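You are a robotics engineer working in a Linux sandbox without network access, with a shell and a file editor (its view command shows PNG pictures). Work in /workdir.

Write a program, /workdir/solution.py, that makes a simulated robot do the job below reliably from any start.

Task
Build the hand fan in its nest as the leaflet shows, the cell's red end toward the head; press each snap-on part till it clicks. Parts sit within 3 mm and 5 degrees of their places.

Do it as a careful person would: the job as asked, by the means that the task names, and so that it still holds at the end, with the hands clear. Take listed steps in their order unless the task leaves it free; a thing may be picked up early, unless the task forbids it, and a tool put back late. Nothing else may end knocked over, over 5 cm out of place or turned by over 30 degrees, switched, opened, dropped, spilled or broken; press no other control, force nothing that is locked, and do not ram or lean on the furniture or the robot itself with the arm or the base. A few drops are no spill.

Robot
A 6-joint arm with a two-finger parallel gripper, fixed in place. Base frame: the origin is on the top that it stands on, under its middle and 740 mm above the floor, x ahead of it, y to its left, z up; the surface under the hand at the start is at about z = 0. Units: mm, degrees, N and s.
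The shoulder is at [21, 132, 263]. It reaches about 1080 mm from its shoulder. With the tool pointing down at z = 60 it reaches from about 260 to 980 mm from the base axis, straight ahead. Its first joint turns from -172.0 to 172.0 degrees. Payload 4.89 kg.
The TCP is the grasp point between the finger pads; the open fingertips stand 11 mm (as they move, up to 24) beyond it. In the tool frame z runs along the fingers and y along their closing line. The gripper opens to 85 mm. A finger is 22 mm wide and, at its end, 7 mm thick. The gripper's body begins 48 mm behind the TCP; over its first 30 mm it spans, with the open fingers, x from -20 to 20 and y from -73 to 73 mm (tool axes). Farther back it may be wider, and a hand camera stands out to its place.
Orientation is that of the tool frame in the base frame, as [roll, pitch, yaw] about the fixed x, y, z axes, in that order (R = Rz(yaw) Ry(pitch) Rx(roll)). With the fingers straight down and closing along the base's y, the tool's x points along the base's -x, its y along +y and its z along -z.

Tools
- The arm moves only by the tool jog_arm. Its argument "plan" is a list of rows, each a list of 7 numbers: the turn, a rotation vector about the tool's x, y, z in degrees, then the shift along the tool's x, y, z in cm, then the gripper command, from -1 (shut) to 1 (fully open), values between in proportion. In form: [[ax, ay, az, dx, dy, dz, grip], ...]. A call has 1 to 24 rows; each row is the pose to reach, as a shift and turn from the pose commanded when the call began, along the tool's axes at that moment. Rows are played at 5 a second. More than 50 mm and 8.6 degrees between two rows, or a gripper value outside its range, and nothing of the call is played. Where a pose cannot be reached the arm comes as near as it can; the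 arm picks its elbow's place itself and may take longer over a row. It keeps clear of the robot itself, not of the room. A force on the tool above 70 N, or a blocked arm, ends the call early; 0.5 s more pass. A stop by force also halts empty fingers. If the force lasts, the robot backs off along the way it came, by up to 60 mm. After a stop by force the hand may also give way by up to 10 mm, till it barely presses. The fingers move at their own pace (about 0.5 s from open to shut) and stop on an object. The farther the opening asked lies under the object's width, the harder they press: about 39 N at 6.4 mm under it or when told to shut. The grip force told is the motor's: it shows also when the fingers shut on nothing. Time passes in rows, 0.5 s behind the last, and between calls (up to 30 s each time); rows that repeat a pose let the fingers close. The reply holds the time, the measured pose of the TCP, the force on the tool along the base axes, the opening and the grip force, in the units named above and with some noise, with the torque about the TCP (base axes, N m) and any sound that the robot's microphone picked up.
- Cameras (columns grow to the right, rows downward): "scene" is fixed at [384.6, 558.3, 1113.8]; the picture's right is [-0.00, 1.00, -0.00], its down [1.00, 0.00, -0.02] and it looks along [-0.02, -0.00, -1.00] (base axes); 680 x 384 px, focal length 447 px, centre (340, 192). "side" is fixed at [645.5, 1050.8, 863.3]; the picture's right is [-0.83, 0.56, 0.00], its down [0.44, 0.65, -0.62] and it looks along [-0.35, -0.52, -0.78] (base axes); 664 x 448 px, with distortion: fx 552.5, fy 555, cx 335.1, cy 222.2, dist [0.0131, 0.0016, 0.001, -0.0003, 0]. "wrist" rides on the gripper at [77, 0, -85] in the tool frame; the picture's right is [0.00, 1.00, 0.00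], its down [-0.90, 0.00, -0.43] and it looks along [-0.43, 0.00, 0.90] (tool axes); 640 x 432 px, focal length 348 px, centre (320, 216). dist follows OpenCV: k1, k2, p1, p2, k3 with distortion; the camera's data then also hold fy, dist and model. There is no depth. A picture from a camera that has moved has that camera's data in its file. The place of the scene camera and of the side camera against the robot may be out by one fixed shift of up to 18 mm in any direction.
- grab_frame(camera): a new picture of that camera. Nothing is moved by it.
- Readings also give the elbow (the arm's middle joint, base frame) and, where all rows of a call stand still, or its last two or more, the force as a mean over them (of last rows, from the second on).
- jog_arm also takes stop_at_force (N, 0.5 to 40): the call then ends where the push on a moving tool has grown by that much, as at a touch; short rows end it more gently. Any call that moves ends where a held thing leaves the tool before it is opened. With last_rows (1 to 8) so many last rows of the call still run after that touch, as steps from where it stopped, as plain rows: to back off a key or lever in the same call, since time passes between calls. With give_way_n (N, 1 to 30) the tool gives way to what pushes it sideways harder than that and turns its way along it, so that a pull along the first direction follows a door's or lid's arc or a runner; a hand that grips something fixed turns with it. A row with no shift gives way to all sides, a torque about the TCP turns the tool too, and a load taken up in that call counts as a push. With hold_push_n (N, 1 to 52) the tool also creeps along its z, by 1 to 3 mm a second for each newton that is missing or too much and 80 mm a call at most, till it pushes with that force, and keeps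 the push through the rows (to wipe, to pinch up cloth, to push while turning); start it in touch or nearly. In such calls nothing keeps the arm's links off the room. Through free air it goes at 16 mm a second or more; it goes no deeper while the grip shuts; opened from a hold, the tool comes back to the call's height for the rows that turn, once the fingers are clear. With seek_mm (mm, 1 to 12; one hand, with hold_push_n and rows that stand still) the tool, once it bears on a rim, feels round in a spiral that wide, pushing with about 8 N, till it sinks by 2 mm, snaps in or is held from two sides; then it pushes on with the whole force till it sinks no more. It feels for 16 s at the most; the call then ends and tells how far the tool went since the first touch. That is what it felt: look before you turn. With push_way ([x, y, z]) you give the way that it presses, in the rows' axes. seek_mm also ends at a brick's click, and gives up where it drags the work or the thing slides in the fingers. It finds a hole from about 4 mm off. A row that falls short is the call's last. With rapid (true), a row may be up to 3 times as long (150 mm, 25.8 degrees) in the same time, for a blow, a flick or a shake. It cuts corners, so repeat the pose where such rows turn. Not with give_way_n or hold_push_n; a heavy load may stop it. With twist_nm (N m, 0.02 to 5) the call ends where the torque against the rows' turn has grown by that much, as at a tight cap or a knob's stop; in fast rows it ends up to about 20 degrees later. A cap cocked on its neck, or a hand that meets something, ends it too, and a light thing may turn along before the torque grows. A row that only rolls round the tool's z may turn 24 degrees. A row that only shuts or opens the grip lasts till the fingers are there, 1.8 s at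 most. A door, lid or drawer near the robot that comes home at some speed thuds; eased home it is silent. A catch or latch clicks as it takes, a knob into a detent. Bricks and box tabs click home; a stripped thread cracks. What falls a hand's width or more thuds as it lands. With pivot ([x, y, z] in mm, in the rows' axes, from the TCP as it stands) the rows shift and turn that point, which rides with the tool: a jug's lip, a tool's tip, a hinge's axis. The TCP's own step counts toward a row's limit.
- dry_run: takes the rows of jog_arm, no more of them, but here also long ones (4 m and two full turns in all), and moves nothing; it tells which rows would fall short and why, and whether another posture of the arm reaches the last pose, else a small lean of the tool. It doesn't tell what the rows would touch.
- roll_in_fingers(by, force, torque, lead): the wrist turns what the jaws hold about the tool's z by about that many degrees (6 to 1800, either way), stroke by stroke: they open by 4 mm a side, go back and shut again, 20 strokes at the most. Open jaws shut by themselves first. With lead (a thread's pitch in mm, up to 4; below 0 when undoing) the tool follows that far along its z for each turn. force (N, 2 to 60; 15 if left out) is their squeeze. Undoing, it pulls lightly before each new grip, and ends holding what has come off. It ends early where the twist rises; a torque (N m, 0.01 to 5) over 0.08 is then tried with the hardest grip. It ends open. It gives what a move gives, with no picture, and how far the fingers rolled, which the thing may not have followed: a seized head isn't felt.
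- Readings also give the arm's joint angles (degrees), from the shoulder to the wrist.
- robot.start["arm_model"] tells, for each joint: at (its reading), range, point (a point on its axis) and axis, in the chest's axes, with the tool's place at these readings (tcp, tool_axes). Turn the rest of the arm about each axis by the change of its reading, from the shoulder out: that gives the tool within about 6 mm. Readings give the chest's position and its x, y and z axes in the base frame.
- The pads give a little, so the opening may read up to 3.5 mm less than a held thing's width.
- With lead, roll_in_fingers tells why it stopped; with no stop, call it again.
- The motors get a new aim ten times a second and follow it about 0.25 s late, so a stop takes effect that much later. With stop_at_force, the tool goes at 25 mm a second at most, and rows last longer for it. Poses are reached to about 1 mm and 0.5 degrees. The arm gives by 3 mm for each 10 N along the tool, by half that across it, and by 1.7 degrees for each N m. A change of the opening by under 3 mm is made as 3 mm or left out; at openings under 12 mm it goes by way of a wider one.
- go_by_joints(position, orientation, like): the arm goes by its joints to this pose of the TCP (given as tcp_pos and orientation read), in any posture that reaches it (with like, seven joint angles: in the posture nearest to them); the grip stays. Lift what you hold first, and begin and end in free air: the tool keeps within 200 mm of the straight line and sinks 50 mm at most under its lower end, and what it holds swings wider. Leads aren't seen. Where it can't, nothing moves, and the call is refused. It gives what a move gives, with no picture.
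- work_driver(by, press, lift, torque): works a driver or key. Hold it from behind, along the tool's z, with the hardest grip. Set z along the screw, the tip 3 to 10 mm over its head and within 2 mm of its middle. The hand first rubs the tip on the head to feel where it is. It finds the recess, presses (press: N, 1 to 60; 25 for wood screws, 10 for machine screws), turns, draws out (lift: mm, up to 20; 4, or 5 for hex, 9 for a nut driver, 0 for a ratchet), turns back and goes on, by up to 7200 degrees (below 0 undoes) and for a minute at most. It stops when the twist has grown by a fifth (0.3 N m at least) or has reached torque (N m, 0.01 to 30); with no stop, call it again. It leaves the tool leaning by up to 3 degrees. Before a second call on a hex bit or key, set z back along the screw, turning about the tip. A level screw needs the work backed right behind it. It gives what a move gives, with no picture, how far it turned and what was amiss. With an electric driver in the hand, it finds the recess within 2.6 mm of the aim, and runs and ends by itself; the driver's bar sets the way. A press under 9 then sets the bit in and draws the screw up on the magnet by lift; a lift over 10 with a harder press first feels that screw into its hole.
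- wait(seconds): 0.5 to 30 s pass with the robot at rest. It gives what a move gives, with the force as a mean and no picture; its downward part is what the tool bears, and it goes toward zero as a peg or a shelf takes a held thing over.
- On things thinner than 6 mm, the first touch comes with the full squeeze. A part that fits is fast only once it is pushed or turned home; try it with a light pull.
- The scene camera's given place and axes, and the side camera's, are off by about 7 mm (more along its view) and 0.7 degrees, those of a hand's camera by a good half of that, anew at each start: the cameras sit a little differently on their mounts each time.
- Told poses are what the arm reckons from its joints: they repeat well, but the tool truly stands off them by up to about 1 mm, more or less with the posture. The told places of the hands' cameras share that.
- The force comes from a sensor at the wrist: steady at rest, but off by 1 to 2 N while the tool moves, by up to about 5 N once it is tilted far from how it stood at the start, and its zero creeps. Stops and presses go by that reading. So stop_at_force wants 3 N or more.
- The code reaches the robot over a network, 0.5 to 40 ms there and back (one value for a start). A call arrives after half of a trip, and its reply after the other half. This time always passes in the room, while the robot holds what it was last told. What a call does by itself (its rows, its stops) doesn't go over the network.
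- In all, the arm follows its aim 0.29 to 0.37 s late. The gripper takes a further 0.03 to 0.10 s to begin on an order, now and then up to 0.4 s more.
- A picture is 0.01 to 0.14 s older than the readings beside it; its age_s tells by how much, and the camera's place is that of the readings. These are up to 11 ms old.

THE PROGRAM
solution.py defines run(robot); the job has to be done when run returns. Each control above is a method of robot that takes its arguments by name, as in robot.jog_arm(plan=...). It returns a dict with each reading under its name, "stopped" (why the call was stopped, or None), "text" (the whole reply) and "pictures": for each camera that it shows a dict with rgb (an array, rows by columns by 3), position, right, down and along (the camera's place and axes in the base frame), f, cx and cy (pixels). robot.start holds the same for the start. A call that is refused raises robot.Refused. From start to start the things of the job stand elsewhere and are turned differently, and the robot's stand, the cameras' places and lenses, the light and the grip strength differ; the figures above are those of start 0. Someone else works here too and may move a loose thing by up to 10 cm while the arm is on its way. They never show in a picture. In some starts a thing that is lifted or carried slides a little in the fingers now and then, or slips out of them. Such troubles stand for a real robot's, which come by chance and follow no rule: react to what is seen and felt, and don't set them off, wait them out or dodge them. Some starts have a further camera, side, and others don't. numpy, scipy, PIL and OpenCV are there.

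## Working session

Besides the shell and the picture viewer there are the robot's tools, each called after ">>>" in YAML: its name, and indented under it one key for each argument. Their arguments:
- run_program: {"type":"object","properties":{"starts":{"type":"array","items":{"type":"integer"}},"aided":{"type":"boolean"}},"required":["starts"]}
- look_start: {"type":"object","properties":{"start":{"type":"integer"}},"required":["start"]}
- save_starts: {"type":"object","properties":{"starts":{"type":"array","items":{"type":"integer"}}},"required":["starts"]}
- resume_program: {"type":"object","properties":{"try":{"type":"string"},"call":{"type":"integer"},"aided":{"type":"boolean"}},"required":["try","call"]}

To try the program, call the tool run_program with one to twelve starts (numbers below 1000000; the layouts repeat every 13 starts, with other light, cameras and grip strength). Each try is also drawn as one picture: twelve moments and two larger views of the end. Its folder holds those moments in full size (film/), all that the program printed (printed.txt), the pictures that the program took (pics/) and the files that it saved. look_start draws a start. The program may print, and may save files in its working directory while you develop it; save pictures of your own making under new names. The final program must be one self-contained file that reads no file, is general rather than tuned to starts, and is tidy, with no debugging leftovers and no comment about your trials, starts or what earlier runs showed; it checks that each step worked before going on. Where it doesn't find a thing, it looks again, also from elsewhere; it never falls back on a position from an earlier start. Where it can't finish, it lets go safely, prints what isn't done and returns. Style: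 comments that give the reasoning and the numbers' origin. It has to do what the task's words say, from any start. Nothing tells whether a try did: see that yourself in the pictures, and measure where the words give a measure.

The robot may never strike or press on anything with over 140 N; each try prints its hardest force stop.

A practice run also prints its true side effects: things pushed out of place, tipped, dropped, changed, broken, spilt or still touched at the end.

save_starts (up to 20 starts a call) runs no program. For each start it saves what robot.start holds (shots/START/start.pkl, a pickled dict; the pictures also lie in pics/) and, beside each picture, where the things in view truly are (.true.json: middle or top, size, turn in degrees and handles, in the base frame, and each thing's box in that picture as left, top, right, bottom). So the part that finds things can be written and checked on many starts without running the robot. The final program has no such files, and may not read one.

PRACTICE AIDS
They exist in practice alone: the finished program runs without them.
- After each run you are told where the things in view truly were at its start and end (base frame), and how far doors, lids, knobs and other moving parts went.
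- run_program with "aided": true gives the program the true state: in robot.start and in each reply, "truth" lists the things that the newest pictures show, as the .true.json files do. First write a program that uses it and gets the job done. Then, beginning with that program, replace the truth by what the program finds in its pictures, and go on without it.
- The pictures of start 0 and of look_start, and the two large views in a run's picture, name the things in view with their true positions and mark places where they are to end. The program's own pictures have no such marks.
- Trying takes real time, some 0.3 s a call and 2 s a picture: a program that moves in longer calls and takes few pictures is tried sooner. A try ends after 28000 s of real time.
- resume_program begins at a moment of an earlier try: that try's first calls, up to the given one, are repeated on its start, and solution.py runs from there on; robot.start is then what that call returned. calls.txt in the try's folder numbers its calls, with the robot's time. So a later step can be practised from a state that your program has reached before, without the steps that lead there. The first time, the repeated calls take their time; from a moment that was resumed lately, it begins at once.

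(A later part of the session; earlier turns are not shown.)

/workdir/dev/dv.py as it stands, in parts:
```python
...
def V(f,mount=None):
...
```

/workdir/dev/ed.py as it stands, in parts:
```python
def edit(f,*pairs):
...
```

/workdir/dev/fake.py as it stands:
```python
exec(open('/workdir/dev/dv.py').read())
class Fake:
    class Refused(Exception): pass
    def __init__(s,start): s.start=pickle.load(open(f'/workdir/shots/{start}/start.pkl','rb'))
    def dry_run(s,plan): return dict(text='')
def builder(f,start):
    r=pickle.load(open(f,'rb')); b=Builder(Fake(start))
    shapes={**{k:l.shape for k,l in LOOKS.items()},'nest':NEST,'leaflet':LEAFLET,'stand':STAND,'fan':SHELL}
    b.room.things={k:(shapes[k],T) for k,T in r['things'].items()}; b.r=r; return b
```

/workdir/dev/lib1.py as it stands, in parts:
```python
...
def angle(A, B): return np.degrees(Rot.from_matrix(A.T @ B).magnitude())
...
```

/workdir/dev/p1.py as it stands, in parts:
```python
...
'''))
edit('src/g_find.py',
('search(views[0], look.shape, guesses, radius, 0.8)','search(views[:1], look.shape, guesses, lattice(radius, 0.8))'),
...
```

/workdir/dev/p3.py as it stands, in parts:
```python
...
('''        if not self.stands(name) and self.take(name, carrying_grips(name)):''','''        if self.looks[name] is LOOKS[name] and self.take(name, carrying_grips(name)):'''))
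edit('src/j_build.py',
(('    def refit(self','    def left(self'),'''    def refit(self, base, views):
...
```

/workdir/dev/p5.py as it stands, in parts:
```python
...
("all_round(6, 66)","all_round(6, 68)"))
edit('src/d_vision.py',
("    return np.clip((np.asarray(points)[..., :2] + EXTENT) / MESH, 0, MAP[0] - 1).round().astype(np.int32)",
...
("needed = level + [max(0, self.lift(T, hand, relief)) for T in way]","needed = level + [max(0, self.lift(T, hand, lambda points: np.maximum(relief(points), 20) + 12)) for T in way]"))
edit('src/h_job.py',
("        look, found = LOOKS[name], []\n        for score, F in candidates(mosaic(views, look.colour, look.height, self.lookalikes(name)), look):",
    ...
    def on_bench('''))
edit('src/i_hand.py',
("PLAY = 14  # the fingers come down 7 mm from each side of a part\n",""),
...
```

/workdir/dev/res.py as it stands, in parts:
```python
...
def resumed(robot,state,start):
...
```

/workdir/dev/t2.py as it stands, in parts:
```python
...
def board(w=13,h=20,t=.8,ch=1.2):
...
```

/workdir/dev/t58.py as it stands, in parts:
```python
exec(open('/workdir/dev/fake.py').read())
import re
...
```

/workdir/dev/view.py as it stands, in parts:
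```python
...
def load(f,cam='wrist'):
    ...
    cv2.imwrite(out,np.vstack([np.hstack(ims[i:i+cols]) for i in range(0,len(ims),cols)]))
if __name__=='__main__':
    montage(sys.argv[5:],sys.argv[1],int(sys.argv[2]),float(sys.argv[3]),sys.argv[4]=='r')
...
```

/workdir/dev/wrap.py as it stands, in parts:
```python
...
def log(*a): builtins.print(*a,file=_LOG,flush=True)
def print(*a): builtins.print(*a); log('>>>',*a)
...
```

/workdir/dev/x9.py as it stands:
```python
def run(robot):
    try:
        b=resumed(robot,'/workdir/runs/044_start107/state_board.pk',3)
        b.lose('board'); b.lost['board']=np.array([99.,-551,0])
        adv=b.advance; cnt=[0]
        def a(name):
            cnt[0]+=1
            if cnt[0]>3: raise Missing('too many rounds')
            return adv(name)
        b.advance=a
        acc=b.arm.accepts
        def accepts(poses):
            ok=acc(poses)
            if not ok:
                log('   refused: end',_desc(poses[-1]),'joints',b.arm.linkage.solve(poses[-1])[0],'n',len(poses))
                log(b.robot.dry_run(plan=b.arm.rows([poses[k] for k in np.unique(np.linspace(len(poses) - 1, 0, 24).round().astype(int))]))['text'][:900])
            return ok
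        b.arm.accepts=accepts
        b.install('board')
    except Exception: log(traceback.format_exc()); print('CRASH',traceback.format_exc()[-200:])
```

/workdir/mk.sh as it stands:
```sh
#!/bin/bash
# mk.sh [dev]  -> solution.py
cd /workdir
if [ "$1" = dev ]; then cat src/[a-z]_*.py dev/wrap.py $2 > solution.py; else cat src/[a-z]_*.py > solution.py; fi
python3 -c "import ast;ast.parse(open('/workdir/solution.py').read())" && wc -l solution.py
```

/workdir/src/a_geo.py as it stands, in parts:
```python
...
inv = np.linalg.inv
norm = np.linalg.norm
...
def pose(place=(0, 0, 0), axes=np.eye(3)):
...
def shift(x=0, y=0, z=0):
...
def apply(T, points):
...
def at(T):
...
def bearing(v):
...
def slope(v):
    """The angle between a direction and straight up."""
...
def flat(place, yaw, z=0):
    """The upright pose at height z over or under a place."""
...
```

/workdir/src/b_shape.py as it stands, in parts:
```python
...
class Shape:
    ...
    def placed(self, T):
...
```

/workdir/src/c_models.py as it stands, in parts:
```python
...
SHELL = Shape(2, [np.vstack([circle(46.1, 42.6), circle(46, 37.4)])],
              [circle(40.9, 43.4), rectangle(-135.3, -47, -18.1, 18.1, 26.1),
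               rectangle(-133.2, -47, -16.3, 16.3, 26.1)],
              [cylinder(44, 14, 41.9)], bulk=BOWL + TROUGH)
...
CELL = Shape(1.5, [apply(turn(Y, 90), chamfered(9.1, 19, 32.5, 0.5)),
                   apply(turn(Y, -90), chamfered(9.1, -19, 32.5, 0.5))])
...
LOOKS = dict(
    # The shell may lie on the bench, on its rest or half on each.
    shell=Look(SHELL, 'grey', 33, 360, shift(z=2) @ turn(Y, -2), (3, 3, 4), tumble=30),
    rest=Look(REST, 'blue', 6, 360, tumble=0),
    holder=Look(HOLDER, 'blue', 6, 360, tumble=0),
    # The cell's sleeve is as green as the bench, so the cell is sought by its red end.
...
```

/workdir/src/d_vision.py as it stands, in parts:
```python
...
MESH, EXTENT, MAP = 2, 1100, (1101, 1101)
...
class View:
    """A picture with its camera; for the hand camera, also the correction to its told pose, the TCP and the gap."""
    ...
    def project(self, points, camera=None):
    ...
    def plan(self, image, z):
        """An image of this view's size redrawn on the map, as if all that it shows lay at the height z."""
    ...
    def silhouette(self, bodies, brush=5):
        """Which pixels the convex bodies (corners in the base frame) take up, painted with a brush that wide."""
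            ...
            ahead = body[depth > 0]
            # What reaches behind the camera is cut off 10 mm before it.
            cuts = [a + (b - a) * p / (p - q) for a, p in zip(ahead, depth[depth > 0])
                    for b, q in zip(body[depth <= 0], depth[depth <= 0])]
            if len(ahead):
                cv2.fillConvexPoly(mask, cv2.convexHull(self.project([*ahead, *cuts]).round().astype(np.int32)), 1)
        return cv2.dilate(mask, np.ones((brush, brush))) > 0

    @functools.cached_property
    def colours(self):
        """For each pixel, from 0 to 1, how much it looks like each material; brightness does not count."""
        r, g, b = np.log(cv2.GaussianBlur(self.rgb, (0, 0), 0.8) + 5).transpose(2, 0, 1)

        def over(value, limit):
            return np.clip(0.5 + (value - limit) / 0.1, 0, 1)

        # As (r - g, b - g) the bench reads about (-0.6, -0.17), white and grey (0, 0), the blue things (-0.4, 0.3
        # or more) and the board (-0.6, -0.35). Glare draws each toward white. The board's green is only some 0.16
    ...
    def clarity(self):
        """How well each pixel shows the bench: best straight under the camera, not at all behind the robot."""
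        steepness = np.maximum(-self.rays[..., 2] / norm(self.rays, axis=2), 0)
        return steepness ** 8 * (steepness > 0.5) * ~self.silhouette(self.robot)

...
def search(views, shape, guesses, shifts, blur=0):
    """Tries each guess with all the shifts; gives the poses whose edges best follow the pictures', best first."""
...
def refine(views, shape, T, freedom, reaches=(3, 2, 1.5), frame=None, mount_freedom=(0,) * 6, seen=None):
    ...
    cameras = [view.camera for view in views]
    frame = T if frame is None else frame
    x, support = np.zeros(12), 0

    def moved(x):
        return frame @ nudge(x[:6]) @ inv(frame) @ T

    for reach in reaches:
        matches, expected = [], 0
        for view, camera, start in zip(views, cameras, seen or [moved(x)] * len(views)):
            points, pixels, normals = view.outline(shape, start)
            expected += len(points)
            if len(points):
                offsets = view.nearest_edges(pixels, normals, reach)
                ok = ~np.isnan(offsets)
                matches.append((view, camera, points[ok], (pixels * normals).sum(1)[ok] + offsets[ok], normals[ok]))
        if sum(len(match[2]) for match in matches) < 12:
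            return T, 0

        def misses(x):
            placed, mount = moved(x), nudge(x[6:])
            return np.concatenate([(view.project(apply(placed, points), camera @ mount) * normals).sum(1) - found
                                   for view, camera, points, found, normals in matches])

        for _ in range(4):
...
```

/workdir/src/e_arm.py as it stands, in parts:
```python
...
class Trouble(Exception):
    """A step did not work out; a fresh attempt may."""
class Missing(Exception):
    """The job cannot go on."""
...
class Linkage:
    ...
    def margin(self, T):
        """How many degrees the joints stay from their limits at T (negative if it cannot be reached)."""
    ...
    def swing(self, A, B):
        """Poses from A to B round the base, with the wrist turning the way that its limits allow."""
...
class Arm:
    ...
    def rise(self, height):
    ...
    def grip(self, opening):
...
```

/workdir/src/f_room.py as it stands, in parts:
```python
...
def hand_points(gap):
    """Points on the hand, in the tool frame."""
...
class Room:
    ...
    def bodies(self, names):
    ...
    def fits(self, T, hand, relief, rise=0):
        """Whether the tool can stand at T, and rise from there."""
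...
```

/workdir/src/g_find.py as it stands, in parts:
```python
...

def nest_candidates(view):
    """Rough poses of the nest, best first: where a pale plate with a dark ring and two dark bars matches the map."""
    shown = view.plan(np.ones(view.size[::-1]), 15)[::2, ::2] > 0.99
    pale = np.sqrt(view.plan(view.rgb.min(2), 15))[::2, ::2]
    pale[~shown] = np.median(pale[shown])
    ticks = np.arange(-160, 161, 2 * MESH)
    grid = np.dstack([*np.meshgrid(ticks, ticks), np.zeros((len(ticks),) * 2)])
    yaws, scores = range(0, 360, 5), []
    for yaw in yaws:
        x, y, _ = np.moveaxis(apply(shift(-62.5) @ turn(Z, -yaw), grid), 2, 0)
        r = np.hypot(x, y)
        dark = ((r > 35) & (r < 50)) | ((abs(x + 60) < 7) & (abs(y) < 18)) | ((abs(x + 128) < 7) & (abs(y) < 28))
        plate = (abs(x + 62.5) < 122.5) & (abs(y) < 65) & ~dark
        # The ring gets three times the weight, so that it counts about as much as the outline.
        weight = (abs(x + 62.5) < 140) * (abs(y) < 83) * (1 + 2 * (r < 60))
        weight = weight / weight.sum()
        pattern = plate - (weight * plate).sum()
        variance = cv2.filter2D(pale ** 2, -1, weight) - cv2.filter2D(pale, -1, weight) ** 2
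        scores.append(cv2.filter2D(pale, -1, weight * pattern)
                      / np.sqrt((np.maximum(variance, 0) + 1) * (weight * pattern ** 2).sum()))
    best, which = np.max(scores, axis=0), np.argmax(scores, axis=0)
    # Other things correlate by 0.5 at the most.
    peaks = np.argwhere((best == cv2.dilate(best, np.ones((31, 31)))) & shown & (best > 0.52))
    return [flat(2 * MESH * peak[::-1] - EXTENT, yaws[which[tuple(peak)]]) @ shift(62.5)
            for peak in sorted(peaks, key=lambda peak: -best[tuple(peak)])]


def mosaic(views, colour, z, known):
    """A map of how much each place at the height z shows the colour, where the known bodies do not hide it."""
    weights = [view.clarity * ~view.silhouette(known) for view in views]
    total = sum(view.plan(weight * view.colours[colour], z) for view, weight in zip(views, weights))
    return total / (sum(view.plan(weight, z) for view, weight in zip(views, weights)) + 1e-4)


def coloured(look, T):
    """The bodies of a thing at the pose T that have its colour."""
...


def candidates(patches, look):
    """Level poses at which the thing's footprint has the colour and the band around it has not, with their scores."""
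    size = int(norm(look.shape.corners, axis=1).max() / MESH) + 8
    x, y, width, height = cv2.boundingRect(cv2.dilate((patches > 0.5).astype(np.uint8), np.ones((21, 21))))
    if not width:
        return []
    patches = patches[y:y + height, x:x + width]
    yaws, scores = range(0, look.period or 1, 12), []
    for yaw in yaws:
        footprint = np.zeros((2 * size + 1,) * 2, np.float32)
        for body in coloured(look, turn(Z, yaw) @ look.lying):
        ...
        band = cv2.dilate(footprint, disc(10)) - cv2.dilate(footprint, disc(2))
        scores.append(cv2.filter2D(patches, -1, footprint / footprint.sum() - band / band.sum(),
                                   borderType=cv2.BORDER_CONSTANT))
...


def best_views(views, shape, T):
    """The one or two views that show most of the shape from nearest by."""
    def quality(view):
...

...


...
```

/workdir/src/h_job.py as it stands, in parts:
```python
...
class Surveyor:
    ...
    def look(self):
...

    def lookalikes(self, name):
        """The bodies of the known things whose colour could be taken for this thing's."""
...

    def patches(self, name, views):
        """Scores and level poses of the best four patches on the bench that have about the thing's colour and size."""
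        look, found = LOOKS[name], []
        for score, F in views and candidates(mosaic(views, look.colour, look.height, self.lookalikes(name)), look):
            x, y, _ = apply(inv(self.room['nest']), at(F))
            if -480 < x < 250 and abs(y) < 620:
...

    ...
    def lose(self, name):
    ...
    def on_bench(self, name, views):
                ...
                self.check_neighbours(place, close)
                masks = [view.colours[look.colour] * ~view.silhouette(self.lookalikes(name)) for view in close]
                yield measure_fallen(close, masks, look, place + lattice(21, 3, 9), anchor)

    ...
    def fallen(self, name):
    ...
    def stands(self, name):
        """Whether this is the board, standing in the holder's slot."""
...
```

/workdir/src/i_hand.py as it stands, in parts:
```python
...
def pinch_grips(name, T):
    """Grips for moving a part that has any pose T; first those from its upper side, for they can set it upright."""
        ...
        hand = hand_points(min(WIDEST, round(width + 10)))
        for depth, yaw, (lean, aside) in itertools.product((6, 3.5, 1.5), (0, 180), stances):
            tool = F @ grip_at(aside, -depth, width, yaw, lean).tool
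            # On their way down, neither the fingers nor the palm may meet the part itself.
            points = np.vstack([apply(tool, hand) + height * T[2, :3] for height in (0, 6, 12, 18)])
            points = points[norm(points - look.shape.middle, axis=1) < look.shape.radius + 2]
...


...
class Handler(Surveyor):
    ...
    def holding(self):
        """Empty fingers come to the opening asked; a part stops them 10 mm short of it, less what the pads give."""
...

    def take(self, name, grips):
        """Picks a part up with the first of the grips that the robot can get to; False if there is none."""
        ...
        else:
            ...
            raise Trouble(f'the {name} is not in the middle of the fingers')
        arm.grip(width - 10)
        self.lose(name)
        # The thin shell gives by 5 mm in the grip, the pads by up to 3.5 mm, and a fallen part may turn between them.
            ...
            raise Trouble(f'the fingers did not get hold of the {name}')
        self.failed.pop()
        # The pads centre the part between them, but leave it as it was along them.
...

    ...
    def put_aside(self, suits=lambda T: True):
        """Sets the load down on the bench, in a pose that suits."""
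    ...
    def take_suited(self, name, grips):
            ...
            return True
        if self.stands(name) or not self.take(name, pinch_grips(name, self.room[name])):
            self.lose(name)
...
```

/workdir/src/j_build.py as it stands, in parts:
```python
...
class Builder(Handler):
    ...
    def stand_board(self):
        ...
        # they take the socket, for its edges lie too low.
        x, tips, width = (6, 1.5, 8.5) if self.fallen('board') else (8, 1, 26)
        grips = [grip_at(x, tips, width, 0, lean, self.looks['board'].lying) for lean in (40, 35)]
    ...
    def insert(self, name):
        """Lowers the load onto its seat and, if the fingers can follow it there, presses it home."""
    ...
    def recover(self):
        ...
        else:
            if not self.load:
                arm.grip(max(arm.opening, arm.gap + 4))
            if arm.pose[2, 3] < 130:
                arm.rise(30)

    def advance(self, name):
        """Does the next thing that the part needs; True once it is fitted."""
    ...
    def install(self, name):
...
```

```bash
cd /workdir; python3 - <<'E'
import sys; sys.path.insert(0,'dev')
from ed import edit
edit('src/g_find.py',
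(('def nest_candidates(view):','    shown = '),'''def matches(correlate, yaws, distance, least, corner=(0, 0), mesh=MESH):
    """Scores and level poses of the peaks in the maps that correlate gives for each yaw, best first.

    The maps begin at the corner (a column and a row); peaks lie a distance apart and score over the least.
    """
    best, best_yaw = -1, 0
    for yaw in yaws:
        scores = correlate(yaw)
        best, best_yaw = np.maximum(best, scores), np.where(scores > best, yaw, best_yaw)
    peaks = np.argwhere((best == cv2.dilate(best, np.ones((2 * distance // mesh + 1,) * 2))) & (best > least))
    found = [(best[tuple(peak)], flat(mesh * (peak[::-1] + corner) - EXTENT, best_yaw[tuple(peak)])) for peak in peaks]
    return sorted(found, key=lambda match: -match[0])


def nest_candidates(view):
    """Rough poses of the nest, best first: where a pale plate with a dark ring and two dark bars matches the map."""
'''),
('''    yaws, scores = range(0, 360, 5), []
    for yaw in yaws:
        x, y, _''','''
    def correlate(yaw):
        x, y, _'''),
(('        scores.append(cv2.filter2D(pale, -1, weight * pattern)','def mosaic('),'''        spread = np.sqrt((np.maximum(variance, 0) + 1) * (weight * pattern ** 2).sum())
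        return shown * cv2.filter2D(pale, -1, weight * pattern) / spread

    # Other things correlate by 0.5 at the most.
    return [F @ shift(62.5) for _, F in matches(correlate, range(0, 360, 5), 60, 0.52, mesh=2 * MESH)]


'''),
('def candidates(patches, look):','def candidates(patches, look, least):'),
('(patches > 0.5)','(patches > 2 * least)'),
('''    patches = patches[y:y + height, x:x + width]
    yaws, scores = range(0, look.period or 1, 12), []
    for yaw in yaws:
''','''    patches = patches[y:y + height, x:x + width]

    def correlate(yaw):
'''),
(('        scores.append(cv2.filter2D(patches, -1, footprint','def best_views('),'''        return cv2.filter2D(patches, -1, footprint / footprint.sum() - band / band.sum(), borderType=cv2.BORDER_CONSTANT)

    return matches(correlate, range(0, look.period or 1, 12), 16, least, (x, y))


'''))
edit('src/d_vision.py',("return steepness ** 8 * (steepness > 0.5) * ~self.silhouette(self.robot)","return steepness.astype(np.float32) ** 8 * (steepness > 0.5) * ~self.silhouette(self.robot)"),
("        matches, expected = [], 0","        pairs, expected = [], 0"),("                matches.append(","                pairs.append("),
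("sum(len(match[2]) for match in matches)","sum(len(pair[2]) for pair in pairs)"),("found, normals in matches])","found, normals in pairs])"))
edit('src/h_job.py',
('def patches(self, name, views):','def patches(self, name, views, least=0.25):'),
('''        for score, F in views and candidates(mosaic(views, look.colour, look.height, self.lookalikes(name)), look):
''','''        for score, F in views and candidates(mosaic(views, look.colour, look.height, self.lookalikes(name)), look, least):
'''))
E
cat > dev/t40.py <<'E'
exec(open('/workdir/dev/fake.py').read())
import json
from PIL import Image
def PV(run,n,mount):
    f=f'/workdir/runs/{run}/pics/{n:03d}_wrist'; j=json.load(open(f+'.json')); j['rgb']=np.array(Image.open(f+'.png').convert('RGB'))
    v=View(j,mount,None,85); v.name=str(n); return v
s=pickle.load(open('/workdir/runs/044_start107/state_board.pk','rb'))
b=builder('/workdir/runs/044_start107/state_board.pk',3); b.mount=s['mount']; b.lose('board')
if __name__=='__main__':
  for ns in ((1073,1076,1080),(1073,),(1076,),(1080,),(1096,1099,1102,1105,1108,1111,1115),(1118,1121,1124,1127,1130,1133,1136,1139,1142,1148,1154,1161,1164),(324,327,331)):
    vs=[PV('043_start107',n,s['mount']) for n in ns]
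    for least in (0.25,0.1,0.05):
        print(ns[0],len(ns),least,[('%.2f'%sc,at(F)[:2].round()) for sc,F in b.patches('board',vs,least)])
E
./mk.sh; head -12 dev/dv.py; python3 dev/t40.py
```

```text
1818 solution.py
import sys,glob,pickle,os
import numpy as np
np.set_printoptions(suppress=True,precision=2,linewidth=200)
_src=''.join(open(f).read() for f in sorted(glob.glob('/workdir/src/[a-z]_*.py')))
exec(_src)
M12=nudge(np.array([-0.07,-1.48,0.16,0,0.085,-0.37]))
def V(f,mount=None):
    r=pickle.load(open(f,'rb')); v=View(r['pictures']['wrist'],r['mount'] if mount is None else mount,at(r['tcp']) if 'tcp' in r else None,r.get('finger_gap',85)); v.name=f.split('/')[-1][:-4]; v.r=r; return v
def VS(pat,mount=None): return [V(f,mount) for f in sorted(glob.glob(pat))]
def draw(v,items,half=None,scale=2,gamma=1.0,label=''):
    O=[v.outline(s,T) for s,T in items]
    if half:
1073 3 0.25 []
1073 3 0.1 []
1073 3 0.05 []
1073 1 0.25 []
1073 1 0.1 []
1073 1 0.05 []
1076 1 0.25 []
1076 1 0.1 []
1076 1 0.05 []
1080 1 0.25 []
1080 1 0.1 []
1080 1 0.05 [('0.06', array([ 192., -628.])), ('0.06', array([ 196., -628.])), ('0.06', array([ 198., -628.])), ('0.06', array([ 200., -628.]))]
1096 7 0.25 []
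1096 7 0.1 []
1096 7 0.05 [('0.06', array([ 190., -628.])), ('0.06', array([ 136., -174.]))]
1118 13 0.25 []
1118 13 0.1 []
1118 13 0.05 [('0.07', array([  68., -114.]))]
324 3 0.25 [('0.93', array([  78., -622.]))]
324 3 0.1 [('0.93', array([  78., -622.]))]
324 3 0.05 [('0.93', array([  78., -622.]))]
```

```bash
cd /workdir; cat > dev/t41.py <<'E'
__name__='x'
exec(open('/workdir/dev/t40.py').read())
rows=[]
for n in (1073,1076,1080,1068,1121,978,981,985,989,1058):
    v=PV('043_start107',n,s['mount']); c=v.project(np.array([195,-626,15.])).round().astype(int); h=45
    pad=lambda a:np.pad(a,((h,h),(h,h),(0,0)))[c[1]:c[1]+2*h,c[0]:c[0]+2*h]
    rows.append(np.vstack([cv2.resize(pad(a),None,fx=2,fy=2,interpolation=cv2.INTER_CUBIC) for a in (v.rgb,np.dstack([v.colours['green']*255]*3),np.dstack([v.colours['blue']*255]*3))]))
cv2.imwrite('dev/m1.png',np.clip(np.hstack(rows),0,255).astype(np.uint8)[:,:,::-1])
E
python3 dev/t41.py
```

```text
(no output)
```

View /workdir/dev/m1.png

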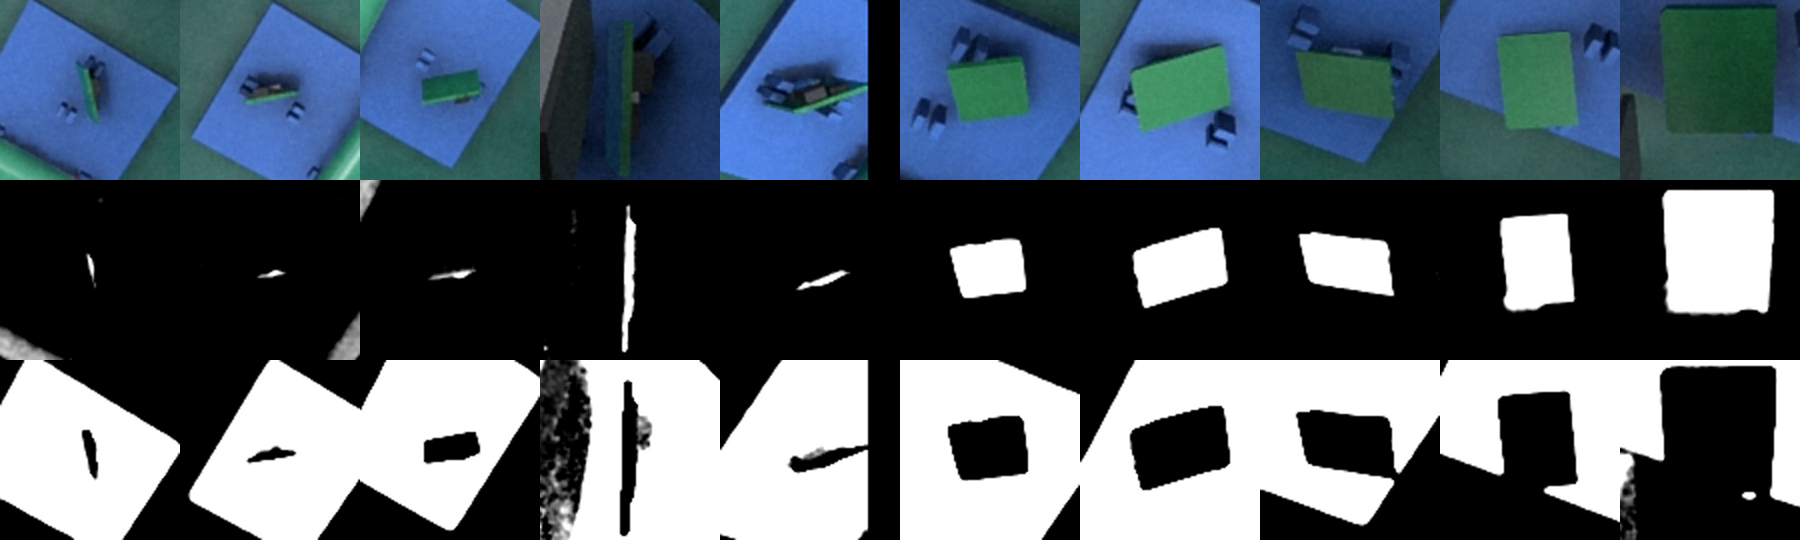

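```bash
cd /workdir; cat > dev/t42.py <<'E'
exec(open('/workdir/dev/dv.py').read())
for run in sorted(glob.glob('/workdir/runs/04[124]_*')+glob.glob('/workdir/runs/03[67]_*')):
    if not os.path.exists(run+'/state_shell.pk'): continue
    th=pickle.load(open(run+'/state_shell.pk','rb'))['things']; out={}
    for f in sorted(glob.glob(run+'/0[01]*.pkl'))[1:16]:
        v=V(f); r,g,b=cv2.GaussianBlur(v.rgb,(0,0),.8).transpose(2,0,1); hue=np.degrees(np.arctan2(g-r,b-r))
        for n in ('rest','holder','rotor','knob'):
            if n not in th: continue
            m=v.silhouette(LOOKS[n].shape.placed(th[n])[:2],1)&~v.silhouette(v.robot+SHELL.placed(th['shell'])+CELL.placed(th['cell']))&(v.colours['blue']>.9)
            m=cv2.erode(m.astype(np.uint8),np.ones((5,5)))>0
            if m.sum()>30: out.setdefault(n,[]).append(np.percentile(hue[m],(3,50,97)))
    print(run[-11:],' '.join('%s %s..%s w%.0f'%(n,int(np.min(a,0)[1]),int(np.max(a,0)[1]),np.max(np.array(a)[:,2]-np.array(a)[:,1])) for n,a in sorted(out.items())))
E
python3 dev/t42.py
```

```text
036_start14 holder 18..19 w2 knob 27..27 w1 rest 18..20 w2 rotor 27..27 w1
036_start16 holder 18..20 w2 knob 27..28 w1 rest 19..20 w1 rotor 26..26 w1
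036_start17 holder 18..20 w4 knob 28..29 w1 rest 18..20 w2 rotor 26..28 w2
037_start14 holder 18..19 w2 knob 27..27 w1 rest 18..19 w2 rotor 27..27 w1
037_start16 holder 18..19 w2 knob 27..28 w3 rest 19..20 w2 rotor 26..26 w1
037_start17 holder 18..20 w4 knob 28..29 w1 rest 18..20 w3 rotor 26..28 w2
041_start26 holder 18..19 w2 knob 26..26 w2 rest 18..19 w3 rotor 25..26 w3
041_start27 holder 19..20 w2 knob 26..26 w1 rest 18..19 w2 rotor 25..26 w1
041_start29 holder 19..20 w4 knob 28..29 w2 rest 19..20 w2 rotor 27..27 w1
041_start30 holder 18..20 w3 knob 26..28 w2 rest 18..20 w2 rotor 25..27 w1
041_start31 holder 18..20 w1 knob 27..29 w3 rest 18..20 w1 rotor 26..29 w6
041_start32 holder 19..20 w2 knob 27..28 w5 rest 19..20 w3 rotor 27..28 w2
042_start14 holder 18..19 w2 knob 27..27 w1 rest 18..20 w2 rotor 27..27 w1
042_start16 holder 18..20 w2 knob 27..28 w1 rest 19..20 w2 rotor 26..26 w1
042_start17 holder 18..20 w4 knob 28..29 w1 rest 18..20 w3 rotor 26..28 w2
042_start29 holder 19..20 w4 knob 28..29 w2 rest 19..20 w2 rotor 27..27 w1
042_start31 holder 18..20 w1 knob 27..29 w3 rest 18..20 w1 rotor 26..29 w6
042_start33 holder 19..20 w2 knob 29..30 w1 rest 19..20 w3 rotor 27..28 w1
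44_start107 holder 18..19 w3 knob 25..26 w1 rest 18..19 w2 rotor 25..25 w5
```

```bash
cd /workdir; python3 - <<'E'
import sys; sys.path.insert(0,'dev')
from ed import edit
edit('src/d_vision.py',
('''    @functools.cached_property
    def clarity(self):''','''    def off_hue(self, mask):
        """For each pixel, from 0 to 1, how much it is greener than most of the mask, which shows a dark blue plate."""
        r, g, b = cv2.GaussianBlur(self.rgb, (0, 0), 0.8).transpose(2, 0, 1)
        # Neither shade nor glare alters this angle. It is 19 degrees on the plates and 25 to 30 on the blue parts.
        hue = np.degrees(np.arctan2(g - r, b - r))
        return np.clip((hue - np.median(hue[mask]) - 3) / 2, 0, 1)

    @functools.cached_property
    def clarity(self):'''))
edit('src/g_find.py',
(('def mosaic(views, colour, z, known):','def coloured('),'''def mosaic(views, images, z):
    """The mean of the views' images on the map at the height z; pixels that are nan do not count."""
    total, weights = 0, 1e-4
    for view, image in zip(views, images):
        weight = view.clarity * ~np.isnan(image)
        total, weights = total + view.plan(weight * np.nan_to_num(image), z), weights + view.plan(weight, z)
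    return total / weights


'''),
('''        return cv2.filter2D(patches, -1, footprint / footprint.sum() - band / band.sum(), borderType=cv2.BORDER_CONSTANT)
''','''        pattern = footprint / footprint.sum() - band / band.sum()
        return cv2.filter2D(patches, -1, pattern, borderType=cv2.BORDER_CONSTANT)
'''))
edit('src/h_job.py',
(('    def lookalikes(self, name):','            x, y, _ = apply(inv(self.room'),'''    def likeness(self, name, view):
        """For each pixel, from 0 to 1, how much it has the thing's colour; nan where a known thing may have it too."""
        colour, plates = LOOKS[name].colour, {'rest', 'holder'}
        alike = {other for other, look in LOOKS.items() if look.colour == colour}
        known = view.silhouette(self.room.bodies({'leaflet', 'nest', 'fan', 'shell', 'cell'} | alike))
        image = np.where(known, np.nan, view.colours[colour])
        if name in self.lost and name not in plates and colour in ('blue', 'green'):
            # It may have fallen on a blue plate, whose sheen also tints the board. The plates' rims are left out.
            mask = view.silhouette(self.room.bodies(plates), 1).astype(np.uint8)
            mask = cv2.erode(mask, np.ones((7, 7))) > 0
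            mask &= ~view.silhouette(view.robot + self.room.bodies(set(self.room.things) - plates))
            if mask.any():
                image[mask] = view.off_hue(mask)[mask]
        return image

    def patches(self, name, views):
        """Scores and level poses of the best four patches on the bench that have about the thing's colour and size."""
        look, found = LOOKS[name], []
        least = 0.12 if name == 'board' else 0.25  # a board that stands on edge fills little of its footprint
        images = (self.likeness(name, view) for view in views)
        for score, F in views and candidates(mosaic(views, images, look.height), look, least):
'''),
('''                masks = [view.colours[look.colour] * ~view.silhouette(self.lookalikes(name)) for view in close]
''','''                masks = [np.nan_to_num(self.likeness(name, view)) for view in close]
'''))
edit('src/i_hand.py',
('''        for depth, yaw, (lean, aside) in itertools.product((6, 3.5, 1.5), (0, 180), stances):
''','''        # The last 2 mm of the pads hold poorly, so on a low part the tips have to go almost down to what it lies on.
        for depth, yaw, (lean, aside) in itertools.product((6, 5, 3.7, 2.5, 1.5), (0, 180), stances):
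'''),
('for height in (0, 6, 12, 18)])','for height in (1, 6, 12, 18)])'),
(('''        arm.grip(width - 10)
        self.lose(name)''','        self.failed.pop()'),'''        self.close_on(name, width)
'''),
('''    def take(self, name, grips):''','''    def close_on(self, name, width):
        """Grips a part. Without a proper hold the fingers open as wide as before, lest it stay wedged between them."""
        arm, opening = self.arm, self.arm.opening
        self.lose(name)
        with contextlib.suppress(Trouble):
            arm.grip(width - 10)
            # The thin shell gives by 5 mm in the grip, the pads by up to 3.5 mm, and a fallen part may turn between
            # them. A wider gap means that something else is held as well.
            if self.holding() and -(8 if name == 'shell' or self.fallen(name) else 3.5) < arm.gap - width < 1.5:
                return
        arm.grip(opening)
        raise Trouble(f'the fingers did not get hold of the {name}')

    def take(self, name, grips):'''),
(('''        if self.stands(name) or not self.take(name, pinch''',None),'''        T, arm = self.room[name], self.arm
        if self.stands(name) or not self.take(name, pinch_grips(name, T)):
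            self.lose(name)
            raise Trouble(f'the hand cannot get at the {name}')
        relief = self.room.relief(8)

        def workable(G, width):
            over = shift(z=40) @ G
            return (self.room.fits(shift(z=1) @ G, hand_points(round(width + 14)), relief, 40)
                    and arm.linkage.margin(G) > 3 and arm.accepts([*arm.linkage.swing(arm.goal, over), G]))

        self.put_aside(lambda S: self.askew or norm(at(S) - at(T)) > 50
                       and any(workable(S @ tool, width) for tool, width in grips))
        return False
'''))
edit('src/j_build.py',
("(6, 1.5, 8.5) if self.fallen('board') else (8, 1, 26)","(6, 1.5, 8.5) if self.fallen('board') else (8, 0.4, 26)"),
('''        else:
            if not self.load:
                arm.grip(max(arm.opening, arm.gap + 4))
            if arm.pose[2, 3] < 130:
                arm.rise(30)
''','''        elif arm.pose[2, 3] < 130:
            arm.rise(30)
'''))
E
sed -i 's/for least in (0.25,0.1,0.05):/for least in (0,):/; s/b.patches(.board.,vs,least)/b.patches("board",vs)/' dev/t40.py; ./mk.sh; python3 dev/t40.py; awk 'length>120{print FILENAME":"FNR": "length}' src/*.py
```

```text
1852 solution.py
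1073 3 0 [('0.44', array([ 194., -628.])), ('0.17', array([ 162., -664.])), ('0.13', array([ 148., -616.]))]
1073 1 0 [('0.42', array([ 194., -632.])), ('0.42', array([ 194., -630.])), ('0.13', array([ 150., -616.]))]
1076 1 0 [('0.31', array([ 188., -628.]))]
1080 1 0 [('0.66', array([ 198., -626.])), ('0.17', array([ 164., -662.])), ('0.15', array([ 148., -618.])), ('0.15', array([ 146., -696.]))]
1096 7 0 [('0.45', array([ 192., -626.])), ('0.24', array([ 160., -662.])), ('0.15', array([ 144., -694.])), ('0.14', array([ 150., -614.]))]
1118 13 0 [('0.31', array([ 184., -624.])), ('0.19', array([ 144., -696.])), ('0.15', array([ 152., -656.])), ('0.13', array([ 152., -612.]))]
324 3 0 [('0.93', array([  78., -622.]))]
```

```bash
cd /workdir; cat dev/sab.py; python3 - <<'E'
import glob,re
calls=[l.split() for l in open('/workdir/runs/043_start107/calls.txt')]
g=[int(c[0]) for c in calls if c[-1]=='grab_frame']
p=sorted(int(re.search(r'(\d+)_wrist',f).group(1)) for f in glob.glob('/workdir/runs/043_start107/pics/*_wrist.png'))[1:]
print({a:b for a,b in zip(p,g) if a in (790,794,968,1073,1076)})
E
cat > dev/x9.py <<'E'
def run(robot):
    try:
        b=resumed(robot,'/workdir/runs/044_start107/state_board.pk',3)
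        b.lose('board'); b.lost['board']=np.array(PLACE)
        adv=b.advance; cnt=[0]
        def a(name):
            cnt[0]+=1
            if cnt[0]>9: raise Missing('too many rounds')
            return adv(name)
        b.advance=a
        b.install('board')
    except Exception: log(traceback.format_exc()); print('CRASH',traceback.format_exc()[-200:])
E
echo "PLACE=[195.,-626,0]" > dev/p.py; ./mk.sh dev "dev/res.py dev/p.py dev/x9.py"
```

```text
# ---- saboteur (dev only): drops each part once somewhere along a carry
_S=dict(rng=None,done=set())
_follow=Arm.follow
def _sfollow(self,poses):
    j=_D['job']
    if _S['rng'] is None: _S['rng']=np.random.default_rng(int(abs(self.robot.start['pictures']['scene']['position'][0])*1000)+SEED)
    rng=_S['rng']
    if not(j.load and j.load in VICTIMS and j.load not in _S['done'] and sys._getframe(1).f_code.co_name=='reach' and len(poses)>8 and rng.random()<PROB(j)): return _follow(self,poses)
    _S['done'].add(j.load); k=WHERE(rng,len(poses)); o=self.opening
    _follow(self,poses[:k]); rest=poses[k:k+3]
    if rng.random()<0.5 and j.load!='shell':
        P=shift(z=12)@self.goal@shift(z=20)@turn(Y,rng.uniform(-40,30))@shift(z=-20)
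        try: _follow(self,between(self.goal,P)); rest=[P@inv(poses[k-1])@T if 0 else pose(at(T)-at(poses[k-1]))@P for T in rest]
        except Trouble: rest=[self.goal]*3
    self.opening=min(85,j.width+12); self.call(rest); self.opening=o; self.call([self.goal]*2)
    log('  SABOTAGE',j.load,'at',at(self.goal),'in nest frame',apply(inv(j.room['nest']),at(self.goal)))
    raise Trouble('dropped by the saboteur')
Arm.follow=_sfollow
_install=Builder.install
def _sinstall(self,n):
    adv=self.advance; cnt=[0]
    def a(name):
        cnt[0]+=1
        if cnt[0]>16: raise Missing('too many rounds')
        return adv(name)
    self.advance=a
    try: _install(self,n)
    except Missing as e:
        print('GAVE UP',n,e)
        if n=='shell': raise
        self.leave(); self.loose.remove(n)
    del self.advance
Builder.install=_sinstall
SEED=1; VICTIMS=set(PARTS)
PROB=lambda j: 0.4 if j.load=='board' and not (j.looks['board'] is STANDING_BOARD) else 0.8
WHERE=lambda rng,n: int(rng.integers(max(2,n-14),n-2))
{790: 731, 794: 734, 968: 904, 1073: 1007, 1076: 1010}
1993 solution.py
```

>>> resume_program:
  try: "runs/043_start107"
  call: 1007
  aided: true

```text
start 107: the program ran to its end; ended at 3264 s after 440 calls; force stops 5, the hardest at 105 N; side effects: none; picture: runs/049_start107/film.png
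truly, at the start (base frame, mm): rear shell middle [249.0, -405.0, 26.0], turned -40.0 degrees; circuit board middle [172.0, -837.0, 3.0], turned -90.0 degrees; fan motor middle [323.0, -218.0, 12.0], turned 59.0 degrees; small rotor middle [274.0, -110.0, 8.0], turned 131.0 degrees; battery cell middle [171.0, -677.0, 15.0], turned -104.0 degrees; handle cover middle [332.0, -647.0, 10.0], turned 74.0 degrees; speed knob middle [434.0, -714.0, 5.0], turned -39.0 degrees; tail loop middle [190.0, -144.0, 12.0], turned -155.0 degrees; front guard middle [372.0, -800.0, 6.0], turned 98.0 degrees; hub cap middle [273.0, -831.0, 5.0], turned -145.0 degrees; shell rest middle [301.0, -330.0, 8.0], turned -90.0 degrees; cell holder middle [177.0, -655.0, 7.0], turned -104.0 degrees
truly, at the end (base frame, mm): rear shell middle [330.0, -498.0, 38.0], turned -86.0 degrees; circuit board middle [152.0, -592.0, 3.0], turned 155.0 degrees; small rotor middle [379.0, -495.0, 43.0], turned -28.0 degrees; battery cell middle [211.0, -742.0, 15.0], turned -110.0 degrees; handle cover middle [332.0, -648.0, 10.0], turned 74.0 degrees; speed knob middle [434.0, -714.0, 5.0], turned -39.0 degrees; tail loop middle [190.0, -144.0, 12.0], turned -155.0 degrees; front guard middle [372.0, -800.0, 6.0], turned 98.0 degrees; hub cap middle [273.0, -831.0, 5.0], turned -145.0 degrees; cell holder middle [218.0, -719.0, 7.0], turned -110.0 degrees; shell rest middle [301.0, -330.0, 8.0], turned -90.0 degrees; hand fan leaflet middle [560.0, -440.0, 133.0], turned -84.0 degrees
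board: the holder is no longer where it was seen
board: the fingers did not get hold of the board
board: the fingers did not get hold of the board
board: stopped in row 10: the held thing left the tool; the commanded pose is now the measured one
CRASH        ~~~~~~~~~~~~^^^^^^
  File "solution.py", line 1989, in a
    if cnt[0]>9: raise Missing('too many rounds')
                 ^^^^^^^^^^^^^^^^^^^^^^^^^^^^^^^^
<run_path>.Missing: too many rounds
```

```bash
cd /workdir; grep -v "^   fit" $(ls -d runs/* | tail -1)/log.txt | cut -c1-200 | head -40
```

```text
== board call 13 t 2268.8 MB 139
  FALLEN board ['008', '009', '010', '011'] at [ 232.9 -701.4   13. ] tilt 91 sup 0.56 true [233.0, -702.0, 11.0] 90 28s
  FALLEN board ['012', '013', '014', '015'] at [-2.1  0.   9.9] tilt 0 sup 0.00 true [233.0, -702.0, 11.0] 90 0s
  FALLEN board ['016', '017', '018', '019'] at [-2.1  0.   9.9] tilt 0 sup 0.00 true [233.0, -702.0, 11.0] 90 0s
  FALLEN board ['020', '021', '022', '023'] at [ 293.6 -521.5   42.5] tilt 170 sup 0.15 true [233.0, -702.0, 11.0] 90 28s
  take board False False gap 85.0 call 79
  take board True lean 10 w 20 gap 19.1 call 88
  put aside [ 271.83 -724.94   67.7 ]
  FALLEN board ['029', '030', '031', '032'] at [ 272.6 -712.     7.9] tilt 112 sup 0.71 true [272.0, -711.0, 6.0] 68 28s
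  take board False False gap 85.3 call 117
  take board True lean 8 w 26 gap 25.9 call 126
  put aside [ 263.54 -709.6    66.86]
  FALLEN board ['038', '039', '040', '041'] at [ 276.4 -712.8    4.4] tilt 88 sup 0.57 true [277.0, -713.0, 3.0] 92 28s
  FALLEN board ['042', '043', '044', '045'] at [-2.1  0.   9.9] tilt 0 sup 0.00 true [277.0, -713.0, 3.0] 92 0s
  FALLEN board ['046', '047', '048', '049'] at [-2.1  0.   9.9] tilt 0 sup 0.00 true [277.0, -713.0, 3.0] 92 0s
  FALLEN board ['050', '051', '052', '053'] at [ 284.6 -519.3   33.4] tilt 169 sup 0.20 true [277.0, -713.0, 3.0] 92 28s
>>> board: the holder is no longer where it was seen
  FALLEN holder ['058', '059', '060', '061'] at [ 218.6 -719.     7.1] tilt 0 sup 0.84 true [219.0, -719.0, 7.0] 0 6s
  take board False False gap 85.3 call 231
>>> board: the fingers did not get hold of the board
  FALLEN board ['068', '069', '070', '071'] at [ 272.9 -715.7    4.5] tilt 92 sup 0.71 true [274.0, -716.0, 3.0] 90 26s
  take board False False gap 85.3 call 264
>>> board: the fingers did not get hold of the board
  FALLEN board ['077', '078', '079', '080'] at [ 274.3 -710.1    4.5] tilt 95 sup 0.62 true [275.0, -711.0, 3.0] 95 28s
  take board False False gap 85.0 call 301
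  take board True lean 20 w 26 gap 25.9 call 309
  put aside [ 152.9  -594.41   65.1 ]
  take board True lean 40 w 26 gap 25.9 call 326
   truth in hand [ 3.14  0.17 27.93] yaw 90 tilt 0
  press 8.5(0.1,0.4) 7.9(0.2,-0.1)F3,-1,1 5.7(0.3,-0.4) 3.8(0.2,-0.2) 2.6(0.2,-0.1) 0.6(-0.2,0.7) 0.3(0.4,-0.0)F3,-1,2 0.3(0.4,-0.1)F6,-1,1  gap 25.9
  take board True lean 3 w 26 gap 25.9 call 352
   #354 STOP stopped in row 10: the held thing left the tool; the commanded pose is now the measured one HEARD None F [-1.3, 0.7, -2.6] gap 15.5 tcp [322.1, -613.1, 85.0]
>>> board: stopped in row 10: the held thing left the tool; the commanded pose is now the measured one
  FALLEN board ['093', '094', '095', '096'] at [ 285.  -664.2    4.8] tilt 88 sup 0.59 true [285.0, -664.0, 3.0] 95 28s
  FALLEN board ['097', '098', '099', '100'] at [ 203.5 -746.8    8. ] tilt 21 sup 0.44 true [285.0, -664.0, 3.0] 95 27s
  FALLEN board ['101', '102', '103', '104'] at [ 201.2 -732.6    8.4] tilt 32 sup 0.49 true [285.0, -664.0, 3.0] 95 28s
  FALLEN board ['105', '106', '107', '108'] at [ 291.5 -524.7   44. ] tilt 173 sup 0.23 true [285.0, -664.0, 3.0] 95 28s
  take board False False gap 85.3 call 426
  take board True lean 0 w 26 gap 25.9 call 434
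  put aside [ 148.06 -597.53   60.2 ]
```

```bash
cd /workdir; R=runs/049_start107; grep -n -B6 -A1 "did not get hold" $R/log.txt | cut -c1-200; ls $R | grep take | grep jpg | tr '\n' ' '; python3 - <<'E'
exec(open('/workdir/dev/dv.py').read())
for f in sorted(glob.glob('/workdir/runs/049_start107/*take*.pkl')):
    r=pickle.load(open(f,'rb')); T=r['tcp']; print(f[-20:],at(T),'lean %.0f'%slope(-T[:3,2]),'yaw %.0f'%bearing(T[:3,0]),'y-tilt %.0f'%np.degrees(np.arcsin(T[2,1])),r['finger_gap'])
E
```

```text
22-  FALLEN holder ['058', '059', '060', '061'] at [ 218.6 -719.     7.1] tilt 0 sup 0.84 true [219.0, -719.0, 7.0] 0 6s
23-  take board False False gap 85.3 call 231
24-   fit sight BOARD ['063'] [ 285.44 -713.17    6.13] yaw 177.7 tilt [-132.18   -0.  ] moved [ 0.11  0.08  1.32  4.22  0.   -0.33] sup 0.66 tint 0.96
25-   fit sight BOARD ['063'] [ 265.03 -711.6     6.22] yaw -5.8 tilt [132.18  -0.  ] moved [ 0.01 -0.74 -1.06 -3.44  0.    0.27] sup 0.54 tint 0.88
26-   fit sight BOARD ['064'] [ 286.29 -714.14    6.21] yaw 174.2 tilt [132.18  -0.  ] moved [ 0.01 -0.93 -0.9  -3.49  0.    0.27] sup 0.59 tint 0.83
27-   fit sight BOARD ['064'] [ 264.82 -711.84    6.28] yaw -6.5 tilt [132.18  -0.  ] moved [-0.1  -0.11 -2.19 -0.68  0.    0.05] sup 0.52 tint 0.76
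28:>>> board: the fingers did not get hold of the board
29-  FALLEN board ['068', '069', '070', '071'] at [ 272.9 -715.7    4.5] tilt 92 sup 0.71 true [274.0, -716.0, 3.0] 90 26s
30-  take board False False gap 85.3 call 264
31-   fit sight BOARD ['072'] [ 282.79 -719.27    6.72] yaw -112.7 tilt [ 80.4  -58.11] moved [ 0.53 -0.74 -0.49  0.45  1.05  0.35] sup 0.97 
32-   fit sight BOARD ['073'] [ 282.77 -719.35    6.59] yaw -106.7 tilt [ 75.67 -60.87] moved [-0.11 -0.1  -0.01 -0.06  1.05  0.07] sup 0.87 
33:>>> board: the fingers did not get hold of the board
34-  FALLEN board ['077', '078', '079', '080'] at [ 274.3 -710.1    4.5] tilt 95 sup 0.62 true [275.0, -711.0, 3.0] 95 28s
024_take_board.jpg 025_take_board.jpg 033_take_board.jpg 034_take_board.jpg 063_take_board.jpg 064_take_board.jpg 072_take_board.jpg 073_take_board.jpg 082_take_board.jpg 083_take_board.jpg 085_take_board.jpg 086_take_board.jpg 088_take_board.jpg 089_take_board.jpg 110_take_board.jpg 111_take_board.jpg 7/024_take_board.pkl [ 231.9 -707.5   78.9] lean 10 yaw 87 y-tilt 1 33.8
7/025_take_board.pkl [ 232.  -707.9   38.9] lean 10 yaw 88 y-tilt 0 33.8
7/033_take_board.pkl [ 266.6 -714.1   68.5] lean 8 yaw 178 y-tilt 8 40.3
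7/034_take_board.pkl [ 266.8 -713.9   31.1] lean 7 yaw 178 y-tilt 7 40.3
7/063_take_board.pkl [ 285.1 -713.    69. ] lean 20 yaw -7 y-tilt -0 40.3
7/064_take_board.pkl [ 284.9 -713.2   29.3] lean 20 yaw -2 y-tilt -0 40.3
7/072_take_board.pkl [ 275.3 -721.1   70.2] lean 22 yaw -18 y-tilt -10 40.7
7/073_take_board.pkl [ 275.5 -721.9   30. ] lean 22 yaw -18 y-tilt -10 40.3
7/082_take_board.pkl [ 277.2 -711.1   70.4] lean 20 yaw -15 y-tilt -0 40.3
7/083_take_board.pkl [ 277.6 -711.8   29.7] lean 20 yaw -14 y-tilt -0 40.3
7/085_take_board.pkl [ 141.4 -579.9   65.6] lean 40 yaw 127 y-tilt 0 40.3
7/086_take_board.pkl [ 140.6 -580.6   26.2] lean 40 yaw 128 y-tilt 0 40.3
7/088_take_board.pkl [ 222.9 -691.8   83.7] lean 0 yaw 161 y-tilt -0 39.6
7/089_take_board.pkl [ 220.2 -691.1   43.5] lean 3 yaw 161 y-tilt -0 39.6
7/110_take_board.pkl [ 284.3 -670.1   65.2] lean 0 yaw -106 y-tilt -0 38.2
7/111_take_board.pkl [ 284.2 -670.    24.9] lean 0 yaw -104 y-tilt -0 38.2
```

```bash
cd /workdir; R=runs/049_start107; python3 - <<'E'
import cv2,numpy as np
R='/workdir/runs/049_start107/'
import glob
ims=[]
for n in ('063','064','068','069','072','073','082','083'):
    f=glob.glob(R+n+'*.jpg')[0]; im=cv2.imread(f)[330:760,420:860]; cv2.putText(im,n,(5,20),0,.7,(0,255,255)); ims.append(cv2.convertScaleAbs(im,alpha=1.6))
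cv2.imwrite('/workdir/dev/m1.png',np.vstack([np.hstack(ims[:4]),np.hstack(ims[4:])]))
E
```

```text
(no output)
```

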